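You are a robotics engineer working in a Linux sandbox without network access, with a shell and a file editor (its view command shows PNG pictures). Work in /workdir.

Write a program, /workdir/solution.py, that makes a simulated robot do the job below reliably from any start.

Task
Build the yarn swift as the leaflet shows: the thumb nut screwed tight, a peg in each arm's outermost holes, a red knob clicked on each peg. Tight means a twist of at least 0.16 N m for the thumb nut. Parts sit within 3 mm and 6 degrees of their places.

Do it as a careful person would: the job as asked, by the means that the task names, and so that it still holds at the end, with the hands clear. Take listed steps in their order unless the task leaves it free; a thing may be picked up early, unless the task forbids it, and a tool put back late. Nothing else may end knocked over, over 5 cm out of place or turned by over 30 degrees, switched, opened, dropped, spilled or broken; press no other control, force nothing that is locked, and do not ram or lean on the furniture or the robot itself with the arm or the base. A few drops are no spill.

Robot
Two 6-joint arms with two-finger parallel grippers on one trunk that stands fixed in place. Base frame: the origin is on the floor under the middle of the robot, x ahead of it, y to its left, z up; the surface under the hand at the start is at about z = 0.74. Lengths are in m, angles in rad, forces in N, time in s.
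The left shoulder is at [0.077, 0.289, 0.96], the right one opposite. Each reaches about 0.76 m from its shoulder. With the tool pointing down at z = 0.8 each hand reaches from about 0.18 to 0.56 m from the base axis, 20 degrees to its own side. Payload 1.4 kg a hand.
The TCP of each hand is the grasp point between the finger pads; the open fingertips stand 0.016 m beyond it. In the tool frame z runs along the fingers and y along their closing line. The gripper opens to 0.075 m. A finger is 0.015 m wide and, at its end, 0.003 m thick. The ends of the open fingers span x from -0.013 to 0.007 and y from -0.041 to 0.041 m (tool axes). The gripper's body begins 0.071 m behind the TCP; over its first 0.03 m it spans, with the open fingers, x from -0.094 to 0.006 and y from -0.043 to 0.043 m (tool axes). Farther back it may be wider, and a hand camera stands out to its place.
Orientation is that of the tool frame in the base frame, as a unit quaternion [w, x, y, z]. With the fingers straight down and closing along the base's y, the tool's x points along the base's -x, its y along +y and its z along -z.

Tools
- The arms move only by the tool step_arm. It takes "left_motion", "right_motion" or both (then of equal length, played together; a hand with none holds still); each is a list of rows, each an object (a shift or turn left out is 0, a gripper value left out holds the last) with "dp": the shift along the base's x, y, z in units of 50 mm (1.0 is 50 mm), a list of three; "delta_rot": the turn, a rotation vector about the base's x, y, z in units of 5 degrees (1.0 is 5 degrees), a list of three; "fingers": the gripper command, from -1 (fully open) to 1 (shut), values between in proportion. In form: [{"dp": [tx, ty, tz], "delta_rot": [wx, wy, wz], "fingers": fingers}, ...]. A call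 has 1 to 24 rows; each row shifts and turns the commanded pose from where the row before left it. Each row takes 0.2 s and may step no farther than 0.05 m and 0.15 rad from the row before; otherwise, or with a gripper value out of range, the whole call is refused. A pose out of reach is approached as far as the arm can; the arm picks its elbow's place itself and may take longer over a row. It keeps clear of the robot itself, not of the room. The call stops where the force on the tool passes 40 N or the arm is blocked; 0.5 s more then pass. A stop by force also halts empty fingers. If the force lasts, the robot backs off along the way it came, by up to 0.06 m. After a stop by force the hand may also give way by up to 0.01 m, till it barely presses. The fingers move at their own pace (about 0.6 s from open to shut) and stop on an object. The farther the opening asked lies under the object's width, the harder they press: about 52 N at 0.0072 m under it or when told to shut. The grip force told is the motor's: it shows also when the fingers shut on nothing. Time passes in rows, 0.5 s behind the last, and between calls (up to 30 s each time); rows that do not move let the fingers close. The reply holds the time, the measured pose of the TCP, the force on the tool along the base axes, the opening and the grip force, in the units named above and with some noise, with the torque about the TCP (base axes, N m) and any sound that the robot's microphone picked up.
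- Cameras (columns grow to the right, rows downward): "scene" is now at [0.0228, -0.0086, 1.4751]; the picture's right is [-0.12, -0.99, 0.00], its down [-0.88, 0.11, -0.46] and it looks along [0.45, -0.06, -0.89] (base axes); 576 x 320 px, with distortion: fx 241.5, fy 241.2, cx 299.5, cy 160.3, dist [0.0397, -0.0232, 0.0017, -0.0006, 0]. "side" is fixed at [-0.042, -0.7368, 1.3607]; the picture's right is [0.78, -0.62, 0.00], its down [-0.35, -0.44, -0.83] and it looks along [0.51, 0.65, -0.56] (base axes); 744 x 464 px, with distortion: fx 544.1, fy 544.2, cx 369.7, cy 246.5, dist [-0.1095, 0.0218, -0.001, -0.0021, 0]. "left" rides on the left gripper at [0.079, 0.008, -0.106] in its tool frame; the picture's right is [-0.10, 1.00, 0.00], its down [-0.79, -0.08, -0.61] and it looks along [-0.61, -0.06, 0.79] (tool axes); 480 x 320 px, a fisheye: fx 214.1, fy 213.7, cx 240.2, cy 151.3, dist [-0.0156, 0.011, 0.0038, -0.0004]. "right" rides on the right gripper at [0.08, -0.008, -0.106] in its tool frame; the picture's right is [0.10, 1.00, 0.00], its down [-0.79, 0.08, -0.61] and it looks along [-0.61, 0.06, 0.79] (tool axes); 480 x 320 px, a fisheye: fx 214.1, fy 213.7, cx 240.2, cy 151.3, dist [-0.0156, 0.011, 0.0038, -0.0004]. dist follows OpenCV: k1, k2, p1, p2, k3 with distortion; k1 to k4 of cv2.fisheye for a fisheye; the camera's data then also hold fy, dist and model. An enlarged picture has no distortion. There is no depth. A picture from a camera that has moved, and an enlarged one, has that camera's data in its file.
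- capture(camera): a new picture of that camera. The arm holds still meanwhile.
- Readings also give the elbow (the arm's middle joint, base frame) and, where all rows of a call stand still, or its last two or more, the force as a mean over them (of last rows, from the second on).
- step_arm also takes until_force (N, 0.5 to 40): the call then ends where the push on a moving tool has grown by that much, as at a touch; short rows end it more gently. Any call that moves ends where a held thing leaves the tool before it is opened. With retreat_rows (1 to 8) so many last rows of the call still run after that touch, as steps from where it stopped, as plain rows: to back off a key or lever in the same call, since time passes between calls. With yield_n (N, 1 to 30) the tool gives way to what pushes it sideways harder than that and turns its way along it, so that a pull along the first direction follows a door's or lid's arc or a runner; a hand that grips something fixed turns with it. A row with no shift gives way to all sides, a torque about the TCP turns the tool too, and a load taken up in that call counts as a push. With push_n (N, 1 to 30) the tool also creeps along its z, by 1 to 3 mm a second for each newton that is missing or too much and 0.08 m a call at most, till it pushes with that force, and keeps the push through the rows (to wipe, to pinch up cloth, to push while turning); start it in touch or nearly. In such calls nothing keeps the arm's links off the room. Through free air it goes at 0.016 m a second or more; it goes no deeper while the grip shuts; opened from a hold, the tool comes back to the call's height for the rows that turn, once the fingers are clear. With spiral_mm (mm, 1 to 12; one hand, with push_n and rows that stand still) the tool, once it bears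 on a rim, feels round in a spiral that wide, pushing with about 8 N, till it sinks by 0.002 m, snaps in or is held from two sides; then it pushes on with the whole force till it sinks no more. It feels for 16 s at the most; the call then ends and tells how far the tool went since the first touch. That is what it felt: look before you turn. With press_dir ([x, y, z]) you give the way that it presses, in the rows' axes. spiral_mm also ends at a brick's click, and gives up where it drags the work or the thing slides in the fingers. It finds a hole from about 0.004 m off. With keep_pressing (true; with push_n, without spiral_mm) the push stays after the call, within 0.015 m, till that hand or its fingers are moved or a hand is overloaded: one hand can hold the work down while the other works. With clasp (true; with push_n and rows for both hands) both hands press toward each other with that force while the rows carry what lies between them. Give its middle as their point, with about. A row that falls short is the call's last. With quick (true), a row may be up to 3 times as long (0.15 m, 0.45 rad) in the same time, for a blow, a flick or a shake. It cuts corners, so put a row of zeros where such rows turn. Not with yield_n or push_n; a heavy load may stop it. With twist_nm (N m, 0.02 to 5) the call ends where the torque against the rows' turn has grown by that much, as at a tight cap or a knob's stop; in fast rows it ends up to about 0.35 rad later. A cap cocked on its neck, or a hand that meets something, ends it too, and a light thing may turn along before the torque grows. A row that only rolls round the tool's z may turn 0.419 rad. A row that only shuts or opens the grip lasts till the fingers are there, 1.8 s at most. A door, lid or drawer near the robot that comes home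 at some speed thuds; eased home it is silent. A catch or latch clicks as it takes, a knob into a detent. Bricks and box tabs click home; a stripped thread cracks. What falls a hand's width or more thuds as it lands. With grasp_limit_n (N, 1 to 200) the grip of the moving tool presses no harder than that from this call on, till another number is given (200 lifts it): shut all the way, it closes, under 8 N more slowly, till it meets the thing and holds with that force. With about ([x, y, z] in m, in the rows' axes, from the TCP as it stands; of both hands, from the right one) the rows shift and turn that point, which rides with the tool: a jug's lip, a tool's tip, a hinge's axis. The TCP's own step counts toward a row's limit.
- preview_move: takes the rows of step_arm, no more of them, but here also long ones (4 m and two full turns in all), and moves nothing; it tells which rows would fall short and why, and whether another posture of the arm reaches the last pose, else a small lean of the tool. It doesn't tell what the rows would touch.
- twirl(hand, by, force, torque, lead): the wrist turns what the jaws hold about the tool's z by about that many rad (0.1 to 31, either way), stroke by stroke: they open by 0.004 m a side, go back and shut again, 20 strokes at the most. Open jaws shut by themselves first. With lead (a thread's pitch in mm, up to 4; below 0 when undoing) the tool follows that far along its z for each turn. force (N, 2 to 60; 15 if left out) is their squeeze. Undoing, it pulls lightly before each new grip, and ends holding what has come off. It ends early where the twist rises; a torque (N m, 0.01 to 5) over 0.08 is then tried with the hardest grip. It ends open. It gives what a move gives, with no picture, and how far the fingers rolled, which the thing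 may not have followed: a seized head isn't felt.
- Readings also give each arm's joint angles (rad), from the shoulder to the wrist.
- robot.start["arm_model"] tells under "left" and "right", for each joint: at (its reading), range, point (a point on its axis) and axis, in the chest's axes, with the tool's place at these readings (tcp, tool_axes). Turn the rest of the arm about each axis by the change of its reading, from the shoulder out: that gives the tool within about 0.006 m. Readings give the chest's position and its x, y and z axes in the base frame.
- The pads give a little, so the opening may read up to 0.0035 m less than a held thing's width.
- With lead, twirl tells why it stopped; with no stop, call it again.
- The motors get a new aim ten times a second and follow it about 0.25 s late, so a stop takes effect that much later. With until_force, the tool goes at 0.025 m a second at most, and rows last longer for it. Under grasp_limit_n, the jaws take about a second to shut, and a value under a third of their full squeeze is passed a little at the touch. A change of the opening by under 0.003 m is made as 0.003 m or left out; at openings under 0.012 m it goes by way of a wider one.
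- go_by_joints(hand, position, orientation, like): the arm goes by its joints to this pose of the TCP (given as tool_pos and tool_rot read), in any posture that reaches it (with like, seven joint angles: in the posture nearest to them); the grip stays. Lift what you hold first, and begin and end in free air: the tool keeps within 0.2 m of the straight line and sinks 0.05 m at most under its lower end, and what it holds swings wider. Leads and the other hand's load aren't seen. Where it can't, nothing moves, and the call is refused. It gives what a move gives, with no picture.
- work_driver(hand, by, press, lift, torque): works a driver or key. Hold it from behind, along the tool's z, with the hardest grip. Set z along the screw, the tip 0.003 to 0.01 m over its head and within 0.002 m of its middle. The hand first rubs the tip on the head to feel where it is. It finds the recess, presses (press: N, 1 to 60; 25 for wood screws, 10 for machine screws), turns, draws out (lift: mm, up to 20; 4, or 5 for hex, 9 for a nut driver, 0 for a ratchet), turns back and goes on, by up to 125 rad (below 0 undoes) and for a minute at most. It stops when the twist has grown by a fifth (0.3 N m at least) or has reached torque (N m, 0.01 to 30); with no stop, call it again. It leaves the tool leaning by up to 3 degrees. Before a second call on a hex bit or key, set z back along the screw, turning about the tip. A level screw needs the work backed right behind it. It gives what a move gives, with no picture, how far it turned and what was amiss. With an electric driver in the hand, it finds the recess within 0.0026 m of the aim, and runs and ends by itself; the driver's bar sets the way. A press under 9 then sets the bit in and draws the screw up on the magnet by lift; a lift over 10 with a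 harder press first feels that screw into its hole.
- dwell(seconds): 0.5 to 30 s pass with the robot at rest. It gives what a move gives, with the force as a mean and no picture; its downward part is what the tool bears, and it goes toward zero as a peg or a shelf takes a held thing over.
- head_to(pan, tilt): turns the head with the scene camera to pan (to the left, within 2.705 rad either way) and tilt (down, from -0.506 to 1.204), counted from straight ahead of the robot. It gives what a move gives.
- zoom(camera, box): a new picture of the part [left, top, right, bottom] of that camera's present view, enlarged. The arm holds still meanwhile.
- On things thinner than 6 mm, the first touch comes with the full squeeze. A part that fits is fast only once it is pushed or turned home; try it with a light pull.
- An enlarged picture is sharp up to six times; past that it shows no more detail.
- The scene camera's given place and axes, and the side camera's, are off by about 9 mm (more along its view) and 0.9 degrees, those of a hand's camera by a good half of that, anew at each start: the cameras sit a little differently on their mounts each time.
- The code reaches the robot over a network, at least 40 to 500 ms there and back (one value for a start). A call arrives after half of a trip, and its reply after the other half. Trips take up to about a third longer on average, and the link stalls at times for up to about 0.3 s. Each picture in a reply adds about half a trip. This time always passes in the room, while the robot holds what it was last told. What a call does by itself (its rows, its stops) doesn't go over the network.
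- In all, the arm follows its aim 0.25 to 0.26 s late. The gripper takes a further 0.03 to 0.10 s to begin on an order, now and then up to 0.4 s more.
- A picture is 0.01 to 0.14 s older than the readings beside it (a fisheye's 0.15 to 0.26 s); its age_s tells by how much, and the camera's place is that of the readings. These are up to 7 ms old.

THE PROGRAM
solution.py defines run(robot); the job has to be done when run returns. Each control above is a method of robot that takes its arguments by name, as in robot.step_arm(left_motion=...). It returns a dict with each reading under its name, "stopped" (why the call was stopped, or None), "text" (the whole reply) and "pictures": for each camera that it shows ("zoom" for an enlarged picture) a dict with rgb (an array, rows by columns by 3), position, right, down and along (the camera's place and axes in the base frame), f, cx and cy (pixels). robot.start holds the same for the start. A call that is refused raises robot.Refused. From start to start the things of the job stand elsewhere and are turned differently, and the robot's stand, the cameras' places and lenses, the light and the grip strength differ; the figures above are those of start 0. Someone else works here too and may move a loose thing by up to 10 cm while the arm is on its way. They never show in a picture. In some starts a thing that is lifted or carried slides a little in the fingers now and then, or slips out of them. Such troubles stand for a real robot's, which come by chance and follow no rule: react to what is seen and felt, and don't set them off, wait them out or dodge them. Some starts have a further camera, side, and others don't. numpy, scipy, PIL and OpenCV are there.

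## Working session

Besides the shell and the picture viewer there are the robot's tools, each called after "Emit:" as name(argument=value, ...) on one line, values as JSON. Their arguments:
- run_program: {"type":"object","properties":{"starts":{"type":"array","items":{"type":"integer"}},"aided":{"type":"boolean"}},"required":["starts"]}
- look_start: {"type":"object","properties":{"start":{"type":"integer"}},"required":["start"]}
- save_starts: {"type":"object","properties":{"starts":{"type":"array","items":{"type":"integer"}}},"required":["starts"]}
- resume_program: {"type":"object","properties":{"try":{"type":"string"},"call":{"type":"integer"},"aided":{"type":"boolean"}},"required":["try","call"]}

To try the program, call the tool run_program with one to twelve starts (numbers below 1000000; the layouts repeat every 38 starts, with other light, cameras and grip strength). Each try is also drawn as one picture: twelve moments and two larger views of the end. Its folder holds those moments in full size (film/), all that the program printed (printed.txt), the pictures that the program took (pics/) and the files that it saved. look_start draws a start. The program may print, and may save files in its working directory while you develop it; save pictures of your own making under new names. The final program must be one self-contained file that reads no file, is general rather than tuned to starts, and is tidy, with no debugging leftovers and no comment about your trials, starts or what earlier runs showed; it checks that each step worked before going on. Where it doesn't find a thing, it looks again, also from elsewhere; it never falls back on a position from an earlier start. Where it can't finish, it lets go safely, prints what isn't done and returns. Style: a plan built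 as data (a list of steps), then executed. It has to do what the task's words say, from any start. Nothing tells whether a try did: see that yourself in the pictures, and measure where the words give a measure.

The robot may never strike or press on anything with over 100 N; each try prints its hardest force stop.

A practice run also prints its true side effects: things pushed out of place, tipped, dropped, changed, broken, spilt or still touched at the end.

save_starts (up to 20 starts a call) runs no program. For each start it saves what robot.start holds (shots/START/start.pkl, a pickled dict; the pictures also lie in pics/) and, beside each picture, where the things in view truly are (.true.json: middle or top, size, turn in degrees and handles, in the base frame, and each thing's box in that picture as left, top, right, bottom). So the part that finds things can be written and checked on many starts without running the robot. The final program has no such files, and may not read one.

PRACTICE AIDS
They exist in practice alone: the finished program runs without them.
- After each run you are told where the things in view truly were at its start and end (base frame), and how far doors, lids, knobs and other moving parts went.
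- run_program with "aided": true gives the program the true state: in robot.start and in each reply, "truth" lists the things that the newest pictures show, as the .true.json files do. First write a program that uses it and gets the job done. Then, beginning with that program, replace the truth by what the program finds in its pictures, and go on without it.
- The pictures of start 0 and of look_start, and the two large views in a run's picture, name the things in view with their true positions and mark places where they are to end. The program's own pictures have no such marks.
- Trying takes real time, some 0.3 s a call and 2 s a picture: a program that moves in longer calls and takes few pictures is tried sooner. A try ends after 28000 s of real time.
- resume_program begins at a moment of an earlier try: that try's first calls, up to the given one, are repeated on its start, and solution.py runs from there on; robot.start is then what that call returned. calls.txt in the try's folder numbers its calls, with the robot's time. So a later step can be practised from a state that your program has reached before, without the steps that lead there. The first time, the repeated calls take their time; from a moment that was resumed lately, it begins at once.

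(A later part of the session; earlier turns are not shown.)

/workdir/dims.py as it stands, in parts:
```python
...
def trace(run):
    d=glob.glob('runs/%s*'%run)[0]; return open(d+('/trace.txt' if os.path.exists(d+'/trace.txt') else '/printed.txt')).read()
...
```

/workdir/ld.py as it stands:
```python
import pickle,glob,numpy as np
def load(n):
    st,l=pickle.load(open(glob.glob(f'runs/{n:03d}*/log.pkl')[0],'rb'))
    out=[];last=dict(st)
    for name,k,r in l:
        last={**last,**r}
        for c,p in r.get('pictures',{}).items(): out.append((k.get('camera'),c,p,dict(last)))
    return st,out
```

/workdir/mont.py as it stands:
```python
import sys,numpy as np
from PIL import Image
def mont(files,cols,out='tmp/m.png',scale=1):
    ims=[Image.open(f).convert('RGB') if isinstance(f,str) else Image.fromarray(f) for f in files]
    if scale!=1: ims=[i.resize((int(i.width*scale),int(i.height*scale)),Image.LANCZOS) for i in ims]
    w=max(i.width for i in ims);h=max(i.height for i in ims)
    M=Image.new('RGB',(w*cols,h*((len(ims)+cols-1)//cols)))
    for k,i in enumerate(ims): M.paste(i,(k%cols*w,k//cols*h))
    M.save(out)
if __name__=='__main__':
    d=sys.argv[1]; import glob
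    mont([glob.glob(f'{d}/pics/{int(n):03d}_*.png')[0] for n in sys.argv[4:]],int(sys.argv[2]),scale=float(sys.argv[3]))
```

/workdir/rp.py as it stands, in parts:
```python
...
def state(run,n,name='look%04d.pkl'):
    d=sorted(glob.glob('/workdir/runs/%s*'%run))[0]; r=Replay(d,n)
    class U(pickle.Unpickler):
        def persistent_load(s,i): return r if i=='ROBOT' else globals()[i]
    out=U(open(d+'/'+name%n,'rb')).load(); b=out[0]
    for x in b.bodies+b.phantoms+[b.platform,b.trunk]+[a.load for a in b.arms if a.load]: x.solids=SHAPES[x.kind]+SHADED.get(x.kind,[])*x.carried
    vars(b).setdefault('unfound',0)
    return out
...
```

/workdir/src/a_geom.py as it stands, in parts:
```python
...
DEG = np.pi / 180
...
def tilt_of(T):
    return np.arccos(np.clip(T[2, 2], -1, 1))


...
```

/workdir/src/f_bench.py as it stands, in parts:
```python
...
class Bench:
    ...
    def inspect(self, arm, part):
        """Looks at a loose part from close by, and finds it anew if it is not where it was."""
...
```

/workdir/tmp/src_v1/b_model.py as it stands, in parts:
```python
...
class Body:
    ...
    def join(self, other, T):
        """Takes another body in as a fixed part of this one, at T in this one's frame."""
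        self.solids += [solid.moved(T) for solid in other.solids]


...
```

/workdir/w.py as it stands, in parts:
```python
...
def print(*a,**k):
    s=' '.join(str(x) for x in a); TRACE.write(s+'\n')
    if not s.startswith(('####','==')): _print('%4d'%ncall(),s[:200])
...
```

```bash
cd /workdir && cat src/i_plan.py; cat w.py; cat rp.py; cat reinsp.py
```

```text
# --------------------------------------------------------------------------- the job

class Builder(Fitter):
    """The steps of the plan. Each one returns at once if its result stands already."""

    def __init__(self, robot):
        super().__init__(robot)
        self.sited = self.tight = False
        self.site = None

    def goals(self, kind, seats):
        """Seats as costs and poses. Close to a shoulder, a peg comes down too slanted;
        beyond the bolt, the wrist leans the wrong way for the push that a knob needs."""
        def cost(p):
            return max(0, {"peg": 120 * (0.28 - min(arm.chain.distance(p) for arm in self.arms)),
                           "knob": 40 * (p[0] + 0.03 - self.one("foot").p[0])}.get(kind, 0))
        return [(cost(T[:3, 3]), T) for T in (base.T @ seat for base, seat in seats)]

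    def plan_for(self, part, seats):
        """The best way to bring a part to a seat; the lower arm has to suit the upper one too."""
        goals = self.goals(part.kind, seats)
        for k, (_, T) in enumerate(goals if part.kind == "lower arm" else []):
            with supposing(part, T):
                plans = [self.plan_for(bar, [(part, flat(0, 0, 0, np.pi / 2))])
                         for bar in self.loose("upper arm")]
            goals[k] = min([20.0] + [plan.cost for plan in plans]), T
        return self.choose(part, goals, FITS[part.kind][2])

    def best_turn(self, kind, planner):
        """The turn of the arms, most often none, after which the planner finds the best plan."""
        angles = {"upper arm": (30, -30, 60, -60, 90), "peg": (90, -90, 180), "knob": (90, -90, 180)}
        rotor, best = (self.built("lower arm") or self.all("foot"))[0], (np.inf, 0, Plan(np.inf))
        for angle in np.array((0, *angles.get(kind, ()))) * DEG:
            extra = (2 + abs(angle) / 2) * (angle != 0)
            if best[0] > extra + 4:
                with supposing(rotor, rotor.T @ flat(0, 0, 0, angle)):
                    for plan in planner():
                        best = min(best, (plan.cost + extra, angle, plan), key=lambda b: b[0])
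        return best[1:]

    def fetch(self, kind):
        """Takes a loose part to its seat, or does what has to come before that."""
        parts, seats = self.loose(kind), self.seats(kind)
        ready = [part for part in parts if kind == "peg" or not (part.toppled if kind in BARS else part.askew)]
        angle, plan = self.best_turn(kind, lambda: (self.plan_for(part, seats) for part in ready))
        if plan.cost == np.inf:
            self.relocate(parts[0])
        elif angle:
            self.turn_arms(angle)
        elif self.take(plan):
            self.insert(plan.arm, *seats[plan.seat])

    def carry_on(self, arm):
        """Tries once more to fit the part that a hand is left holding; then takes it anew."""
        part, seats = arm.load, self.seats(arm.load.kind)
        angle, plan = self.best_turn(part.kind, lambda: [self.choose_put(
            arm, self.goals(part.kind, seats), FITS[part.kind][2])])
        if plan.cost == np.inf or part.tries >= (4 if part.kind == "peg" else 2):
            self.put_aside(arm)
        elif angle:
            self.turn_arms(angle)
        else:
            self.insert(arm, *seats[plan.seat])

    def build(self, kind, count=1):
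        """Sees to it that so many parts of a kind are in their seats."""
        for _ in range(12):
            if len(self.built(kind)) >= count:
                return
            holder = next((arm for arm in self.arms if arm.load), None)
            if holder and holder.load.kind != kind:
                self.put_aside(holder)
            elif not holder and not self.loose(kind):
                self.survey()
                if not self.loose(kind) and len(self.built(kind)) < count:
                    raise Setback(f"no {kind} is to be seen")
            else:
                if kind in ("peg", "knob"):               # over a foot the arms bear a push
                    self.align_arms(np.pi / 2, 8 * DEG)
                self.carry_on(holder) if holder else self.fetch(kind)
        raise Setback(f"the {kind} cannot be taken")

    def ready(self):
        return "foot" not in self.missing() and all(arm.calibrated for arm in self.arms)

    def find_parts(self):
        """Finds the board and the parts; after a setback, checks what was known of them."""
        if not self.bodies:
            self.robot.head_to(pan=-0.05, tilt=1.0)
        else:
            self.take_stock()
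        if self.unfound is None or len(self.missing()) > self.unfound or not self.ready():
            self.survey()
        if not self.ready():
            raise Setback("the pictures do not show enough to begin")

    def sites(self, foot, cross):
        """Poses near the foot's own where the swift has room and the hands reach it, with costs."""
        clutter, tall = self.clutter(foot, cross), self.clutter(foot, above=0.05)
        spokes = np.linspace(-0.125, 0.125, 11)[:, None, None] * [X, Y]
        hubs = []
        for shift in itertools.product(np.arange(-0.042, 0.043, 0.014), repeat=2):
            hub, far = foot.p + (*shift, 0), np.hypot(*shift)
            near, farther = sorted(arm.chain.distance(hub) for arm in self.arms)
            if far < 0.043:
                hubs.append((50 * max(0, near - 0.41) + 10 * max(0, farther - 0.5) + 8 * far
                             + 300 * max(0, 0.205 - tall(hub)) + 15 * max(0, 0.13 - clutter(hub)), hub))
        hubs = sorted(hubs, key=lambda h: h[0])
        for cost, hub in hubs[:3] + [h for h in hubs[3:] if np.allclose(h[1], foot.p)]:
            for angle in np.arange(-45, 91, 15) * DEG:
                T = flat(*hub, yaw_of(foot.T) + angle)
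                if clutter(apply(T, spokes)).min() > 0.03:
                    yield cost + 0.3 * abs(angle) + 1.0 * (not np.allclose(T, foot.T, atol=1e-3)), T

    def site_foot(self):
        """Shifts and turns the foot a little, if the hands reach it much better that way."""
        while not self.sited:
            holder = next((arm for arm in self.arms if arm.load), None)
            if holder:
                self.set_down(holder, self.site)
                self.sited = True
                return
            if not self.all("foot") or not self.all("cross foot"):
                self.survey()
            foot, cross, sites = self.one("foot"), self.one("cross foot"), []
            for cost, T in self.sites(foot, cross):
                with supposing(foot, T):
                    sites.append((cost + min(30, self.plan_for(cross, self.seats(cross.kind)).cost), T))
            plan = self.choose(foot, sites, 0.01)
            best = min(sites, key=lambda site: site[0], default=(0, foot.T))[1]
            self.sited = plan.cost == np.inf or np.allclose(best, foot.T, atol=1e-3)
            if not self.sited:
                self.site = [sites[plan.seat]]
                self.take(plan)

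    def clear_nook(self):
        """Moves the small parts that the arms would shut in, or that lean under them."""
        for _ in range(8):
            hub = self.one("foot").p
            parts = [part for part in self.loose("nut") + self.loose("knob")
                     if np.linalg.norm(part.p - hub) < 0.2 and (part.p[0] < 0.3 or part.askew)]
            if not parts or self.built("cross foot") or any(arm.load for arm in self.arms):
                return
            self.relocate(parts[0])

    def tighten(self):
        if not self.tight:
            self.screw(self.built("nut")[0])
            self.tight = True

    def align_arms(self, period=np.pi, within=3 * DEG):
        """Turns the lower arm into line with the foot, or with either foot."""
        self.turn_arms(wrap(yaw_of(self.one("foot").T) - yaw_of(self.one("lower arm").T), period), within)

    def review(self):
        self.take_stock()
        if self.missing():
            raise Setback(f"a {self.missing()[0]} is not in its place")

    def recover(self):
        """Takes all push off the hands, frees empty ones and lifts them clear."""
        for arm in self.arms:
            if arm.T[2, 3] < TOP + 0.2:
                with contextlib.suppress(Setback, self.robot.Refused):
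                    arm.shunned.append(arm.q if arm.goal is None else arm.goal)
                    arm.relax()
                    if arm.load is None and arm.shut:
                        arm.grip(arm.opening + 0.014)
                    room, solids = self.room(), hand_solids(arm.opening, arm.load)
                    rungs = arm.rungs(arm.q, 6)
                    gaps = [room.gap(solids, T, 0.012) for T in arm.forward(np.array(rungs))[0]]
                    arm.follow(rungs[:max(2, np.argmax(gaps) + 1)], free=False)

    def give_up(self):
        """Sets down what the hands hold and takes them away."""
        for arm, let_go in itertools.product(self.arms, (self.put_aside, self.lay_down)):
            with contextlib.suppress(Setback, self.robot.Refused):
                if arm.load is not None:
                    let_go(arm)
        with contextlib.suppress(Setback, self.robot.Refused):
            self.park()


PLAN = [
    ("find the parts", Builder.find_parts),
    ("set the foot within reach", Builder.site_foot),
    ("clear the room for the swift", Builder.clear_nook),
    ("lap the cross foot over the foot", Builder.build, "cross foot"),
    ("put the spacer on the bolt", Builder.build, "spacer"),
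    ("put the washer on the bolt", Builder.build, "washer"),
    ("put the arm with its notch up on the bolt", Builder.build, "lower arm"),
    ("lap the other arm over it", Builder.build, "upper arm"),
    ("put the thumb nut on the bolt", Builder.build, "nut"),
    ("screw the thumb nut tight", Builder.tighten),
    *[(f"push peg {n} into an outermost hole", Builder.build, "peg", n) for n in (1, 2, 3, 4)],
    *[(f"click knob {n} onto a peg", Builder.build, "knob", n) for n in (1, 2, 3, 4)],
    ("turn the arms into line with the feet", Builder.align_arms),
    ("take the hands away and check the swift", Builder.review),
]
TRIES = 6


def run(robot):
    """Works through the plan; after a setback it goes through it again from the top."""
    builder, setbacks, index = Builder(robot), Counter(), 0
    while index < len(PLAN):
        name, action, *arguments = PLAN[index]
        try:
            action(builder, *arguments)
            index += 1
        except (Setback, robot.Refused) as trouble:
            print(f"{name}: {trouble}")
            setbacks[name] += 1
            builder.recover()
            if setbacks[name] == TRIES:
                builder.give_up()
                print("Not done:", "; ".join(step[0] for step in PLAN[index:]))
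                return
            index = 0
    print("The yarn swift is built.")
import traceback,os
NAMES={'foot':'swift foot','cross foot':'cross foot','spacer':'swift spacer','washer':'thrust washer','nut':'thumb nut','peg':'swift peg','knob':'peg knob','lower arm':'swift arm','upper arm':'swift arm'}
DEPTH=[0]; REC=[None]; T00=time.time()
def ncall(): return BASE[0]+len(REC[0].log)
TRACE=open('trace.txt','w',buffering=1); _print=print
def say(*a): TRACE.write('%4d '%ncall()+' '*DEPTH[0]+' '.join(str(x) for x in a)+'\n')
def print(*a,**k):
    s=' '.join(str(x) for x in a); TRACE.write(s+'\n')
    if not s.startswith(('####','==')): _print('%4d'%ncall(),s[:200])
def brief(x):
    if isinstance(x,Arm): return x.hand
    if isinstance(x,Body): return '%s@%s'%(x.kind,np.round(x.p*1000).astype(int).tolist())
    if isinstance(x,Plan):
        if x.cost==np.inf: return 'NOPLAN'
        if x.stance is None: return 'put c%.1f'%x.cost
        G=inv(x.stance)@x.at; z=G[:3,2]
        return '<c%.1f %s %s pitch %d along %d roll %d tilt %d>'%(x.cost,x.arm.hand,brief(x.part),round(np.degrees(np.arctan2(z[0],-z[2]))),apply(G,PADS)[0]*1000,np.degrees(np.arcsin(G[2,1])),tilt_of(x.part.T)/DEG)
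    if isinstance(x,(float,np.floating)): return '%.3f'%x
    if isinstance(x,(bool,int,str,np.bool_)): return str(x)
    return ''
def traced(cls,name,result=False):
    f=getattr(cls,name)
    def g(s,*a,**k):
        say(name,*[brief(x) for x in a]); DEPTH[0]+=1
        try: out=f(s,*a,**k)
        finally: DEPTH[0]-=1
        if result: say(' ->',name,brief(out))
        return out
    setattr(cls,name,g)
for n in 'take push_arms slide_down press_peg press_knob'.split(): traced(Fitter,n,True)
for n in 'let_go set_down put_aside relocate turn_arms line_up insert screw'.split(): traced(Fitter,n)
for n in 'survey view_from watcher'.split(): traced(Hands,n)
for n in 'inspect forget'.split(): traced(Bench,n)
for n in 'recover give_up'.split(): traced(Builder,n)
def terr(body,arm):
    tru=[r.get('truth') for n,k,r in REC[0].log[-2:] if r.get('truth')]
    T=arm.T@body.T if body.carried else body.T
    h=0.09 if body.kind=='foot' else extent(body.kind)[1]
    c=apply(T,Z*h/2); ts=[t for x in tru for t in x if t['name']==NAMES.get(body.kind) and 'centre' in t]
    if not ts: return ''
    t=min(ts,key=lambda t:np.linalg.norm(t['centre']-c)); s='E%s'%np.round((c-t['centre'])*1000).astype(int).tolist()
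    if body.kind in BARS and 'yaw' in t: s+='y%.0f'%(wrap(yaw_of(T)-t['yaw']*DEG,np.pi)/DEG)
    if 'tilt' in t: s+='t%.0f/%.0f'%(tilt_of(T)/DEG,min(t['tilt'],180-t['tilt']))
    return s.replace(' ','')
def short(v): return '['+' '.join('%.1f'%x for x in v).replace('-0.0','0').replace('0.0','0')+']' if np.abs(v).max()<9.95 else '['+' '.join('%.0f'%x for x in v)+']'
def shown(sight,bodies):
    if not OVERLAYS: return
    ims=[overlay(sight,bodies,k,1,step=4) for k in range(len(sight.views))]
    H=max(i.shape[0] for i in ims); im=np.hstack([np.pad(i,((0,H-i.shape[0]),(0,0),(0,0))) for i in ims])
    Image.fromarray(im).save('o%04d.jpg'%ncall(),quality=90)
_look=Bench.look
def _look2(b,arm,close=None,free=(),wide=False):
    old=[x.T.copy() for x in free]; T0=arm.T; keep=[]; sh=b.shoot
    if STATES: pre=io.BytesIO(); _P(pre).dump((b,(arm,close,list(free),wide)))
    b.shoot=lambda *a,**k:(keep.append(sh(*a,**k)),keep[-1])[1]
    try: return _look(b,arm,close,free,wide)
    finally:
        del b.shoot
        if STATES: open('look%04d.pkl'%ncall(),'wb').write(pre.getvalue())
        if keep:
            shown(keep[0],b.around(arm))
            say('look',short(err(arm.T,T0)),'board %.2f'%b.bodies[0].support,*['| %s %s %.2f/%d %s'%(x.kind,short(untwist(inv(o)@x.T)*np.r_[[1000]*3,[57.3]*3]),x.support,x.seen,terr(x,arm)) for x,o in zip(free,old)])
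Bench.look=_look2
_cross=Bench.cross_look
def _cross2(b,arm,other,base):
    old=arm.load.T.copy(); keep=[]; fit=Sight.fit
    if STATES: pre=io.BytesIO(); _P(pre).dump((b,(arm,other,base)))
    Sight.fit=lambda s,bodies,*a,**k:(keep.append((s,bodies)),fit(s,bodies,*a,**k))[1]
    try: _cross(b,arm,other,base)
    finally: Sight.fit=fit
    if STATES: open('cross%04d.pkl'%ncall(),'wb').write(pre.getvalue())
    s,bodies=keep[-1]; t=bodies[-1]; shown(s,bodies)
    say('cross',short(untwist(inv(old)@inv(arm.T)@t.T)*np.r_[[1000]*3,[57.3]*3]),'%.2f/%d'%(t.support,t.seen),terr(t,arm),'base %.2f/%d'%(base.support,base.seen),terr(base,arm),'' if not np.allclose(old,arm.load.T) else 'IGNORED')
Bench.cross_look=_cross2
_press=Arm.press
def _press2(a,f):
    T=a.T; r=_press(a,f); say('press',short(f),'went',short(err(a.T,T)),'F',short(np.array(r[a.hand+'_force']))); return r
Arm.press=_press2
_cal=Bench.calibrate
def _cal2(b,arm):
    m=arm.mount; s=_cal(b,arm); shown(s,b.around(arm)); say('calibrate',arm.hand,fmt(inv(m)@arm.mount),'off',short(err(arm.T,arm.reading))); return s
Bench.calibrate=_cal2
_ov=Bench.overview
def _ov2(b):
    s=_ov(b); shown(s,b.around()); return s
Bench.overview=_ov2
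_find=Search.find
def _find2(s,kinds,sure=0.55):
    out=_find(s,kinds,sure)
    if kinds: say('find',sure,*['| %s t%d %.2f %s'%(brief(x),tilt_of(x.T)/DEG,x.support,terr(x,None)) for x in out],'MISSING' if len(out)<len(kinds) else '')
    return out
Search.find=_find2
_send=Arm.send
def _send2(a,aims,grip=None,**k):
    n=len(REC[0].log)
    try: return _send(a,aims,grip,**k)
    finally:
        for _,kk,r in REC[0].log[n:]:
            odd={x:r[x] for x in r if x=='heard' or (x=='stopped' and r[x]) or 'hand out' in x or 'leant' in x or 'touch' in x}
            odd.update({l:'' for l in r.get('text','').split('\n') if ': ' not in l and l.strip() and not l.startswith('Pic')})
            if odd: say('!!',a.hand,str(odd)[:200])
        if grip is not None and len(aims)==1: say('grip',brief(float(grip)),'->%.4f'%a.opening)
Arm.send=_send2
_follow=Arm.follow
def _follow2(a,path,grip=None,free=True,push=0.0,**k):
    r=_follow(a,path,grip,free,push,**k)
    if not free: say('push' if push else 'soft',push or '','short of goal',short(err(a.forward(path[-1])[0][0],a.T)),'F',short(np.array(r[a.hand+'_force'])),'tz %.2f'%a.twist,'open %.4f'%a.opening)
    return r
Arm.follow=_follow2
_trim=Arm.trim
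def _trim2(a,goal,point,slack,rounds=6):
    n=ncall(); e0=err(goal@pose(point),a.T@pose(point)); out=_trim(a,goal,point,slack,rounds)
    say('trim',ncall()-n,'x',short(e0),'->',short(err(goal@pose(point),a.T@pose(point))),'left %.1f'%out); return out
Arm.trim=_trim2
_travel=Hands.travel
DROPPED=Counter(); RNG=[None]
def _travel2(b,arm,goal,grip=None):
    for k,v in dict(held=arm.opening).items(): vars(arm).setdefault(k,v)
    pre=io.BytesIO(); _P(pre).dump((b,(arm,goal,grip)))
    if RNG[0] is None: RNG[0]=np.random.default_rng(int(abs(arm.reading[:3,3].sum())*1e5)+SEED)
    kind=arm.load and arm.load.kind
    if kind and DROPPED[kind]<(2 if kind in('peg','knob') else 1) and RNG[0].random()<DROP.get(kind,0):
        def fol(path,grip=None):
            del arm.follow; DROPPED[kind]+=1
            k=int(RNG[0].integers(1,max(2,len(path)-3))); part,arm.load=arm.load,None
            arm.follow(path[:k],free=False)
            print('DROP',kind,'at',np.round((arm.T@part.T)[:3,3]*1000).astype(int).tolist())
            arm.send([arm.aim+(path[k]-path[k-1])*t for t in (.3,.6)],arm.opening+0.012); arm.load=part; arm.grip(0)
            raise Setback('still held')
        arm.follow=fol
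    try: _travel(b,arm,goal,grip)
    except Setback: vars(arm).pop('follow',None); open('travel%04d.pkl'%ncall(),'wb').write(pre.getvalue()); raise
    say('travel',arm.hand,np.round(goal[:3,3]*1000).astype(int).tolist(),'off',short(err(goal,arm.T)))
Hands.travel=_travel2
class Stop(BaseException): pass
_run=run
def run(robot):
    global Builder
    r=REC[0]=Rec(robot); made=Builder
    if RESUME:
        b,_=restore(r,*RESUME); factory=lambda r:b
        class Old: start=pickle.load(open('/workdir/shots/0/start.pkl','rb'))
        fresh=made(Old)
        for x,y in [(b,fresh)]+list(zip(b.arms,fresh.arms))+[(x,Body(x.kind,pose())) for x in b.bodies+[a.load for a in b.arms if a.load]]:
            for k,v in vars(y).items(): vars(x).setdefault(k,v)
        for x in b.bodies+b.phantoms+[b.platform,b.trunk]+[a.load for a in b.arms if a.load]: x.solids=SHAPES[x.kind]+SHADED.get(x.kind,[])*x.carried
        if b.unfound is None: b.unfound=0
    else: factory=made
    done=[0]
    for k,(name,action,*a) in enumerate(PLAN):
        def step(b,*a,action=action,name=name,k=k):
            globals()['Builder']=made
            if ncall()>done[0]:
                done[0]=ncall(); checkpoint(b,'real %.0fs'%(time.time()-T00))
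            if k>=UNTIL or ncall()>MAXCALLS: raise Stop()
            n=ncall(); action(b,*a)
            if ncall()>n: print('#### done:',name,ncall()-n,'calls')
        PLAN[k]=(name,step,*a)
    done[0]=BASE[0]; Builder=factory
    global TRIES; TRIES=min(TRIES,MAXTRIES)
    try: _run(r)
    except Stop: print('stopped')
    except Exception: traceback.print_exc(file=sys.stdout)
    finally:
        for i,(n,k,x) in enumerate(r.log):
            for c,p in x.get('pictures',{}).items():
                f='p%04d_%s.png'%(BASE[0]+i+1,c)
                if SAVEPICS: cv2.imwrite(f,np.asarray(p['rgb']))
                p['rgb']=f
        r.save(); print('total calls',ncall(),'real %.0fs'%(time.time()-T00),'cpu %.0f'%time.process_time(),{k:round(v) for k,v in SPENT.items()})
import sys
exec(open('dev.py').read())
import sys
@functools.lru_cache(1)
def logof(d): return pickle.load(open(d+'/log.pkl','rb'))
class Replay(Rec):
    def __init__(s,d,n):
        s.start,log=logof(d); s.log=[]; s.d=d
        base=0
        import re
        m=re.findall(r"RESUME=\('[^']*', ?(\d+)\)",open(d+'/solution.py').read()); s.base=int(m[-1]) if m else 0
        k=n-s.base; s.q=[]
        while k>0 and log[k-1][0] in('capture','zoom'):
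            s.q.insert(0,log[k-1]); k-=1
        s.truth=[t for _,_,r in s.q for t in r.get('truth',[])]
    def __getattr__(s,n):
        if n not in('capture','zoom'): raise AttributeError(n)
        def f(**k):
            r=copy.deepcopy([x for x in s.q if x[0]==n and x[1]['camera']==k['camera']][-1][2]) if k['camera']!='scene' else None
            if r and n=='zoom':
                z=[x for x in s.q if x[0]==n and x[1]['camera']==k['camera']]; r=copy.deepcopy(min(z,key=lambda x:np.abs(np.subtract(x[1]['box'],k['box'])).sum())[2])
            if r is None:
                while s.q[0][0]!=n or s.q[0][1]['camera']!='scene': s.q.pop(0)
                r=copy.deepcopy(s.q.pop(0)[2])
            for p in r['pictures'].values():
                p['rgb']=cv2.imread(s.d+'/'+p['rgb'])
            return r
        return f
def state(run,n,name='look%04d.pkl'):
    d=sorted(glob.glob('/workdir/runs/%s*'%run))[0]; r=Replay(d,n)
    class U(pickle.Unpickler):
        def persistent_load(s,i): return r if i=='ROBOT' else globals()[i]
    out=U(open(d+'/'+name%n,'rb')).load(); b=out[0]
    for x in b.bodies+b.phantoms+[b.platform,b.trunk]+[a.load for a in b.arms if a.load]: x.solids=SHAPES[x.kind]+SHADED.get(x.kind,[])*x.carried
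    vars(b).setdefault('unfound',0)
    return out
def sv(sight,bodies,scale=1):
    ims=[overlay(sight,bodies,k,scale,step=4) for k in range(len(sight.views))]
    H=max(i.shape[0] for i in ims); Image.fromarray(np.hstack([np.pad(i,((0,H-i.shape[0]),(0,0),(0,0))) for i in ims])).save('tmp/m.png')
from rp import *
import time
for run in sys.argv[1:]:
  for d in sorted(glob.glob('/workdir/runs/%s*'%run)):
    out=[]
    for l in open(d+'/trace.txt'):
        w=l.split()
        if len(w)>2 and w[1]=='inspect' and w[3].split('@')[0] in('nut','spacer','knob'):
            n=int(w[0])+2
            b,(arm,close,free,wide)=state(d.split('/')[-1],n); part=free[0]; T=part.T
            try: b.inspect(arm,part); out.append('%d %s %d>%d'%(n,part.kind,tilt_of(T)/DEG,tilt_of(part.T)/DEG))
            except Setback as e: out.append('%d %s gone'%(n,part.kind))
    print(d[-11:],'; '.join(out))
```

```bash
cd /workdir && cat dev.py | head -30; cat dry.sh; cat t7.py; ls runs | tail -12; ls shots | tr '\n' ' '
```

```text
import glob,pickle,time,json
for _f in sorted(glob.glob('/workdir/src/[a-z]_*.py')): exec(compile(open(_f).read(),_f,'exec'))
from mont import mont
from ld import load
np.set_printoptions(precision=2, suppress=True, linewidth=200)
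def q2T(d,h):
    q=d[h+'_tool_rot']; return pose(d[h+'_tool_pos'],Rotation.from_quat([*q[1:],q[0]]).as_matrix())
exec(open('/workdir/kit.py').read())
def all_truth(s):
    th={}
    for f in glob.glob(f'shots/{s}/pics/*.true.json'):
        for t in json.load(open(f))['things']:
            if 'centre' in t: th[(t['name'],tuple(t['centre']))]=t
    return list(th.values())
#!/bin/bash
# dry.sh S... : planner dry run on two cores
cd /workdir; A=(); B=(); i=0; for s in "$@"; do if (( i++ % 2 )); then B+=($s); else A+=($s); fi; done
(OMP_NUM_THREADS=1 python3 t7.py ${A[@]} > tmp/a.txt 2>&1 & OMP_NUM_THREADS=1 python3 t7.py ${B[@]} > tmp/b.txt 2>&1; wait)
cat tmp/a.txt tmp/b.txt | sed -e 's/ along 0 roll 0//g; s/ along 0 roll -0//g; s/pitch /p/g; s/along /a/g; s/roll /r/g; s/ r0\]/]/g' | cut -c1-900
exec(open('dev.py').read())
import sys
class Fake:
    def __init__(s,S): s.start=pickle.load(open(f'shots/{S}/start.pkl','rb'))
def desc(p):
    if p.cost==np.inf: return 'NONE'
    G=inv(p.stance)@p.at; z=G[:3,2]; arm=p.arm
    return 'c%.1f %s pitch %d along %d roll %d'%(p.cost,arm.hand[0],round(np.degrees(np.arctan2(z[0],-z[2]))),apply(G,PADS)[0]*1000,np.degrees(np.arcsin(G[2,1])))
if __name__=='__main__':
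  for S in map(int,sys.argv[1:]):
    t0=time.time(); b=Builder(Fake(S)); b.bodies=truth_bodies(all_truth(S)); foot=b.one('foot'); print(S,foot.p,b.missing()); out=[]
    def take(plan):
        out.append('%s[%s]'%(plan.part.kind,desc(plan))); b.last=plan
        if plan.part.kind=="foot": plan.arm.load=plan.part
        return True
    def set_down(arm,seats):
        if arm.load: arm.load=None
        p=b.last; old=p.part.T; p.part.T=flat(*seats[0 if len(seats)==1 else p.seat][1][:3,3],yaw_of(p.put)); out.append('-> %s %d'%(np.round((p.part.p-old[:3,3])[:2]*1000),wrap(yaw_of(p.part.T)-yaw_of(old),np.pi)/DEG))
    def turn_arms(angle,within=7*DEG):
        r=b.one('lower arm')
        if abs(angle)>within: out.append('TURN %d'%(angle/DEG)); r.place(r.T@flat(0,0,0,angle))
    def insert(arm,base,seat): b.last.part.mount(base,seat); out.append('yaw %d'%(yaw_of(base.T@seat)/DEG)) if b.last.part.kind in BARS else 0
    def screw(nut):
        arm,way,yaws=b.stroke(nut); out.append('stroke %s %d pitch %d'%(arm.hand[0],np.ptp(yaws)/DEG,np.degrees(np.arctan2(way[0,2],-way[2,2])))); foot.place(foot.T@flat(0,0,0,-30*DEG))
    b.take,b.set_down,b.turn_arms,b.insert,b.screw=take,set_down,turn_arms,insert,screw; b.survey=lambda *a:0
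    for name,action,*a in PLAN[1:-1]:
        try: action(b,*a)
        except Setback as e: out.append('FAIL %s %s'%(e,[(np.round((x.p-b.bodies[0].p)*1000),round(tilt_of(x.T)/DEG)) for x in b.loose(a[0])])); break
    print('  ',' '.join(out),'%.0fs'%(time.time()-t0))
040_start9
041_start19
042_start19
043_start19
044_start10
044_start14
044_start16
044_start19
045_start39
045_start42
045_start45
045_start50
0 1 10 11 12 13 14 15 16 17 18 19 2 3 4 5 6 7 8 9 
```

```bash
cd /workdir && cat > reinsp.py <<'E'
from rp import *
import time
for run in sys.argv[1:]:
  for d in sorted(glob.glob('/workdir/runs/%s*'%run)):
    out=[]; tt=0
    for l in open(d+'/trace.txt'):
        w=l.split()
        if len(w)>2 and w[1]=='inspect':
            n=int(w[0])+2
            try: b,(arm,close,free,wide)=state(d.split('/')[-1],n)
            except FileNotFoundError: continue
            part=free[0]; T=part.T; m=part.middle; t0=time.process_time()
            try: b.inspect(arm,part); s='%d %s %d>%d d%.0f'%(n,part.kind,tilt_of(T)/DEG,tilt_of(part.T)/DEG,np.linalg.norm(part.middle-m)*1000)
            except Setback as e: s='%d %s GONE(%s)'%(n,part.kind,str(e)[:12])
            t=time.process_time()-t0; tt+=t
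            out.append(s+(' %.0fs'%t if t>3 else ''))
    print(d[-11:],'%.0fs'%tt,'; '.join(out),flush=True)
E
(timeout 560 python3 reinsp.py 044 > tmp/r44.txt 2>&1 &) ; timeout 560 python3 reinsp.py 045 > tmp/r45.txt 2>&1; sleep 5; cat tmp/r44.txt tmp/r45.txt
```

```text
044_start10 25s 18 foot 0>0 d2; 30 foot 0>0 d0; 33 cross foot 0>0 d0; 246 spacer 0>0 d1; 288 washer 0>0 d0; 318 lower arm 0>0 d2; 351 upper arm 0>0 d1; 382 nut 0>0 d1; 541 peg 0>0 d0; 579 peg 0>0 d1; 611 peg 0>0 d1; 648 peg 0>0 d1; 679 knob 0>0 d0; 714 knob 0>0 d99 10s; 717 knob 0>0 d0; 757 knob 0>0 d0; 828 knob 0>0 d0
044_start14 32s 17 foot 0>0 d0; 30 foot 0>0 d2; 35 cross foot 0>0 d0; 72 spacer 17>16 d2; 87 spacer 0>0 d0; 90 spacer 0>0 d1; 126 washer 0>0 d0; 157 lower arm 0>0 d2; 184 upper arm 0>0 d0 14s; 221 nut 0>0 d1; 379 peg 0>0 d1; 412 peg 0>0 d1; 447 peg 0>0 d0; 479 peg 0>0 d1; 515 knob 0>0 d2; 550 knob 0>0 d1; 583 knob 0>0 d0; 612 knob 32>28 d1; 625 knob 0>0 d0; 636 knob 0>0 d0
044_start16 25s 17 foot 0>0 d1; 29 foot 0>0 d1; 34 cross foot 0>0 d1; 69 spacer 0>0 d2; 102 washer 0>0 d2; 136 lower arm 0>0 d0; 177 upper arm 0>0 d1 12s; 215 nut 0>0 d0; 366 peg 0>0 d0; 395 peg 0>0 d0; 432 peg 0>0 d1; 462 peg 0>0 d0; 491 knob 0>0 d1; 522 knob 0>0 d1; 565 knob 0>0 d1; 603 knob 34>26 d3; 606 knob 27>28 d1; 623 knob 0>0 d3; 633 knob 0>0 d1
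044_start19 24s 41 foot 0>0 d0; 53 foot 0>0 d1 3s; 58 nut 0>0 d2; 71 nut 0>0 d1; 74 cross foot 0>0 d1; 110 spacer 0>0 d0; 143 washer 0>0 d1; 179 lower arm 0>0 d0; 222 upper arm 0>0 d1; 252 nut 0>0 d1; 393 peg 0>0 d0; 427 peg 0>0 d1; 456 peg 0>0 d1; 535 peg 0>0 d1; 567 knob 0>0 d1; 601 knob 0>0 d1; 643 knob 0>0 d0; 679 knob 0>28 d4; 682 knob 27>26 d1; 695 knob 0>0 d1; 707 knob 0>0 d1
045_start39 83s 17 foot 0>0 d1; 29 foot 0>0 d2; 34 cross foot 0>0 d0; 58 cross foot 0>89 d7 11s; 72 cross foot 0>89 d8 14s; 75 cross foot 0>89 d9 12s; 88 cross foot 0>89 d34 11s; 91 cross foot 0>89 d7 11s; 106 cross foot 0>89 d29 10s; 118 cross foot 0>89 d6 12s
045_start42 61s 17 foot 0>0 d0; 30 foot 0>0 d2; 34 knob 0>0 d1; 46 knob 0>0 d1; 51 cross foot 0>0 d1; 73 cross foot 0>6 d16 15s; 91 cross foot 0>0 d9; 94 cross foot 0>0 d0; 130 spacer 0>0 d0; 159 washer 0>0 d2; 187 lower arm 0>0 d2; 207 lower arm 0>0 d1; 243 upper arm 0>0 d0; 272 nut 0>0 d1; 417 peg 0>0 d0; 435 peg 0>0 d0; 465 peg 0>0 d0; 496 peg 0>0 d1; 514 peg 90>0 d54 7s; 523 peg 89>95 d3; 539 peg 90>0 d40 6s; 563 peg 89>89 d200 9s; 584 peg 90>90 d152 8s
045_start45 42s 17 knob 0>0 d1; 36 cross foot 0>0 d1; 80 spacer 0>0 d1; 139 washer 0>0 d1; 166 washer 0>0 d3; 205 lower arm 0>0 d1; 261 lower arm GONE(the two arms) 12s; 271 lower arm GONE(the two arms); 280 lower arm GONE(the two arms) 11s; 289 lower arm GONE(the two arms); 298 lower arm GONE(the two arms) 14s
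Traceback (most recent call last):
  File "/workdir/reinsp.py", line 13, in <module>
    try: b.inspect(arm,part); s='%d %s %d>%d d%.0f'%(n,part.kind,tilt_of(T)/DEG,tilt_of(part.T)/DEG,np.linalg.norm(part.middle-m)*1000)
         ~~~~~~~~~^^^^^^^^^^
  File "/workdir/src/f_bench.py", line 238, in inspect
    best = max([best] + search.trials([part.kind]), key=lambda body: body.merit)
                        ~~~~~~~~~~~~~^^^^^^^^^^^^^
  File "/workdir/src/e_find.py", line 181, in trials
    for T in self.rests(kind, *spot, tilt)]
             ~~~~~~~~~~^^^^^^^^^^^^^^^^^^^
  File "/workdir/src/e_find.py", line 142, in rests
    part = self.room.let_down(posed(kind, point, yaw, tilt))
  File "/workdir/src/b_model.py", line 280, in let_down
    floor = self.floor(P, body.middle[2])
  File "/workdir/src/b_model.py", line 273, in floor
    return np.maximum(eye[2] + np.min(depths, 0) * rays[:, 2], TOP - STEP * MM)
                               ~~~~~~^^^^^^^^^^^
ValueError: zero-size array to reduction operation minimum which has no identity
```

```bash
cd /workdir && cat t53.py; cat kit.py | head -60; for s in 39 42 45 50; do echo == $s; grep -nE "DROP|survey|find |recover|forget" runs/045_start$s/trace.txt | grep -vE "forget" | cut -c1-220 | head -24; done
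```

```text
exec(open('rp.py').read())
d='/workdir/runs/045_start50'
st,log=logof(d)
for n,pts in ((654,[(205,261),(205,245),(235,235),(207,255),(213,262)]),(663,[(234,300),(234,275),(234,240),(234,292),(245,300)])):
    p=dict(log[n-1][2]['pictures']['zoom']); p['rgb']=cv2.imread(d+'/'+p['rgb']); v=View(p)
    print(n,[(tuple(v.rgb[y,x].astype(int)),v.tones[y,x].round(2).tolist()) for x,y in pts])
    Image.fromarray(np.uint8(v.rgb)).crop((160,200,300,340)).resize((560,560),Image.LANCZOS).save('tmp/k%d.png'%n)
mont(['tmp/k654.png','tmp/k663.png'],2)
import pickle,time
np.set_printoptions(precision=2, suppress=True, linewidth=200)
SPENT=Counter()
class Rec:
    def __init__(s,robot): s.r=robot; s.start=robot.start; s.Refused=robot.Refused; s.log=[]
    def __getattr__(s,n):
        if n.startswith('__') or n=='r': raise AttributeError(n)
        def f(**k):
            t=time.time(); r=getattr(s.r,n)(**k); s.log.append((n,k,r)); SPENT[n]+=time.time()-t; return r
        return f
    def save(s): pickle.dump((s.start,s.log),open('log.pkl','wb'))
def down(p,yaw=0,pitch=0): return pose(p,turn(Z*yaw*DEG)@turn(-Y*pitch*DEG)@np.diag([-1.,1,-1]))
def err(goal,T): return pose_errors(goal[None],T[None])[0]*np.r_[[1000]*3,[57.3]*3]
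def truth_bodies(truth):
    out=[]; seen=set()
    w=[t for t in truth if t['name']=='thrust washer'][0]['centre']; o=np.array([w[0]+.01,w[1]-.19,.749])
    for t in truth:
        if 'yaw' not in t or (t['name'],tuple(t['centre'])) in seen: continue
        seen.add((t['name'],tuple(t['centre'])))
        c=np.array(t['centre']); n=t['name']; yaw=t['yaw']*DEG
        k={'cross foot':'cross foot','swift spacer':'spacer','thrust washer':'washer','thumb nut':'nut','swift peg':'peg','peg knob':'knob'}.get(n)
        if n=='swift arm': k='upper arm' if t['tilt']>90 else 'lower arm'
        if not k: continue
        R=turn(Z*yaw)
        if 5<t['tilt']<170:
            d=c-o; out_=np.array([-1.,0,0]) if d[0]<-140 else np.array([1.,0,0]) if d[0]>160 else np.array([0,np.sign(d[1]),0])
            out_=np.array([-1.,0,0]) if d[0]<-.14 else np.array([1.,0,0]) if d[0]>.16 else out_
            if t['tilt']>80: out_=heading(yaw)
            R=turn(np.cross(Z,out_)*t['tilt']*DEG)@turn(Z*np.arctan2(out_[1],out_[0]))
        out.append(Body(k,pose(c-R[:,2]*t['size'][2]/2,R),spread([3,3,.5],[.3,.3,3])))
    return [Body('board',flat(*o)),Body('foot',flat(*o,-45*DEG),spread([3,3,.5],[.3,.3,3]))]+out
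def overlay(s,bodies,k=0,scale=2,reach=3,crop=None,step=4):
    v=s.views[k]; im=cv2.resize(v.rgb.astype(np.uint8),None,fx=scale,fy=scale,interpolation=cv2.INTER_CUBIC)
    o=Outline(v,s.place(bodies),None,step)
    if len(o.P):
        off,ok=o.measure(v,reach)
        for uv,d,f in zip(o.uv,off,ok):
            u,w=((uv+0.5)*scale-0.5).round().astype(int)
            im[max(w-(scale>1),0):w+1,max(u-(scale>1),0):u+1]=(0,0,255) if f and abs(d)<1.3 else (255,0,255)
    if crop: im=im[crop[1]*scale:crop[3]*scale,crop[0]*scale:crop[2]*scale]
    return im
def fmt(T): d=untwist(T); return '%s mm %s deg'%(np.round(d[:3]*1000,1),np.round(d[3:]/DEG,2))
from PIL import Image
NPIC=[0]
def show(sight,bodies,tag=''):
    ims=[overlay(sight,bodies,k,1,step=4) for k in range(len(sight.views))]
    H=max(i.shape[0] for i in ims); im=np.hstack([np.pad(i,((0,H-i.shape[0]),(0,0),(0,0))) for i in ims])
    NPIC[0]+=1; Image.fromarray(im).save('o%02d_%s.png'%(NPIC[0],tag))
def tr(r,name): return [(np.round(np.array(t['centre'])*1000),t['yaw'],t['tilt']) for t in r.get('truth',[]) if t['name']==name]
import io
class _P(pickle.Pickler):
    def persistent_id(s,o):
        if isinstance(o,Rec): return 'ROBOT'
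        if isinstance(o,type) and globals().get(o.__name__) is o and o.__module__ not in ('builtins',) and not o.__module__.startswith(('numpy','scipy')): return o.__name__
def checkpoint(b,tag,extra=None):
    n=BASE[0]+len(b.robot.log); f=open('state_%d.pkl'%n,'wb')
    _P(f).dump((b,extra)); print('== checkpoint',tag,'call',n)
BASE=[0]
def restore(r,run,n):
    import glob
== 39
1:   1 survey
4:   6  find 0.35 | lower arm@[565, 135, 749] t0 0.83 E[-10,0,0]y1t0/0 | upper arm@[574, -297, 749] t0 0.83 E[-1,-2,0]y1t0/0 | cross foot@[493, 196, 749] t0 0.91 E[-12,1,0]y1t0/0 | foot@[428, -83, 749] t0 0.94 E[-7,-3,0]
5:   6  find 0.55 | upper arm@[572, -294, 749] t0 0.85 E[-3,1,0]y1t0/0 | lower arm@[566, 136, 749] t0 0.84 E[-9,1,0]y1t0/0 | cross foot@[495, 195, 749] t0 0.94 E[-10,0,0]y1t0/0 | foot@[429, -81, 749] t0 0.93 E[-6,-1,0]y1
13:#### done: find the parts 13 calls
46:DROP cross foot at [395, 66, 844]
49:  41 recover
55:#### done: find the parts 4 calls
57:  48 survey cross foot
58:  51  find 0.55 MISSING
62:  54  find 0.55 | cross foot@[390, 44, 749] t0 0.55 E[-10,-4,-6]y1t0/90 
71:  61 recover
77:#### done: find the parts 4 calls
91:  77 recover
97:#### done: find the parts 5 calls
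111:  95 recover
117:#### done: find the parts 4 calls
127: 108 recover
133:#### done: find the parts 4 calls
142: 121 recover
== 42
1:   1 survey
4:   6  find 0.35 | lower arm@[528, 88, 749] t0 0.79 E[3,3,0]y0t0/0 | cross foot@[459, 147, 749] t0 0.85 E[4,2,0]y0t0/0 | foot@[390, -127, 749] t0 0.85 E[5,3,0]y0t0/0 | upper arm@[531, -341, 749] t0 0.68 E[6,4,0]y0t0/0 
5:   6  find 0.55 | lower arm@[530, 89, 749] t0 0.80 E[5,4,0]y0t0/0 | cross foot@[460, 148, 749] t0 0.87 E[5,3,0]y0t0/0 | foot@[391, -127, 749] t0 0.81 E[6,3,0]y0t0/0 | upper arm@[533, -342, 749] t0 0.67 E[8,3,0]y0t0/0 |
13:#### done: find the parts 13 calls
67:DROP cross foot at [389, -49, 869]
71:  59 recover
77:#### done: find the parts 5 calls
79:  67 survey cross foot
80:  70  find 0.55 | cross foot@[398, -48, 749] t0 0.74 E[13,2,-14]y3t0/7 
91:  77 recover
96:#### done: find the parts 4 calls
218:DROP lower arm at [480, 46, 852]
222: 194 recover
228:#### done: find the parts 4 calls
230: 201 survey lower arm
231: 204  find 0.55 | lower arm@[478, 42, 749] t0 0.89 E[5,3,0]y0t0/0 
439:DROP peg at [414, -206, 870]
443: 425 recover
449:#### done: find the parts 4 calls
532:DROP peg at [515, -310, 926]
536: 504 recover
539:#### done: find the parts 4 calls
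541: 508 survey peg
542: 511  find 0.55 | peg@[486, -246, 756] t90 0.68 E[41,-15,-37]t90/0 | peg@[561, -343, 747] t89 0.55 E[9,7,-3]t90/85 
== 45
1:   1 survey
4:   6  find 0.35 | lower arm@[498, 202, 749] t0 0.78 E[23,17,0]y0t0/0 | cross foot@[427, 260, 749] t0 0.75 E[22,15,0]y0t0/0 | upper arm@[502, -227, 749] t0 0.75 E[27,18,0]y0t0/0 | foot@[359, -15, 749] t0 0.75 E[24,15,0]
5:   6  find 0.55 | lower arm@[493, 199, 749] t0 0.77 E[18,14,0]y1t0/0 | upper arm@[500, -231, 749] t0 0.80 E[25,14,0]y1t0/0 | cross foot@[422, 258, 749] t0 0.76 E[17,13,0]y1t0/0 | foot@[356, -18, 749] t0 0.84 E[21,12,0]
13:#### done: find the parts 13 calls
28:DROP knob at [313, -209, 780]
31:  25 recover
37:#### done: find the parts 4 calls
148:DROP washer at [366, 81, 850]
152: 148 recover
158:#### done: find the parts 4 calls
160: 155 survey washer
161: 158  find 0.55 | knob@[314, -207, 749] t0 1.00 E[24,11,0]t0/0 MISSING
165: 161  find 0.55 | washer@[365, 80, 749] t0 0.84 E[21,10,0]t0/0 
231: 242 recover
236:DROP lower arm at [371, 18, 866]
238:find the parts: the lower arm has left the fingers
239: 247 recover
246:#### done: find the parts 5 calls
248: 255 survey lower arm
249: 258  find 0.55 | lower arm@[379, 53, 749] t0 0.79 E[25,14,-18]y1t0/0 
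255: 261 recover
260:#### done: find the parts 4 calls
268: 271 recover
273:#### done: find the parts 4 calls
== 50
1:   1 survey
4:   6  find 0.35 | cross foot@[498, 344, 749] t0 0.82 E[-7,-1,0]y-1t0/0 | lower arm@[567, 281, 749] t0 0.78 E[-8,-4,0]y-1t0/0 | foot@[424, 66, 749] t0 0.93 E[-11,-4,0]y-1t0/0 | upper arm@[563, -152, 749] t0 0.73 E[-12,-
5:   6  find 0.55 | lower arm@[566, 281, 749] t0 0.77 E[-9,-4,0]y-1t0/0 | cross foot@[497, 342, 749] t0 0.84 E[-8,-3,0]y-1t0/0 | foot@[424, 67, 749] t0 0.89 E[-11,-3,0]y-1t0/0 | upper arm@[561, -150, 749] t0 0.76 E[-14,-
13:#### done: find the parts 13 calls
28:DROP knob at [390, -199, 800]
31:  26 recover
37:#### done: find the parts 4 calls
197:DROP upper arm at [551, -153, 800]
200: 191 recover
206:#### done: find the parts 4 calls
208: 198 survey upper arm
209: 201  find 0.55 | upper arm@[552, -151, 749] t0 0.83 E[-14,-4,0]y-0t0/0 | knob@[415, -190, 749] t0 0.78 E[-12,-5,-1]t0/29 
259:DROP nut at [330, 208, 839]
263: 257 recover
269:#### done: find the parts 4 calls
271: 264 survey nut
272: 267  find 0.55 | nut@[330, 207, 749] t0 0.93 E[-10,-2,1]t0/0 
300: 294 recover
306:#### done: find the parts 5 calls
462:DROP peg at [473, -210, 813]
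465: 464 recover
471:#### done: find the parts 4 calls
523:DROP peg at [525, -62, 847]
526: 512 recover
```

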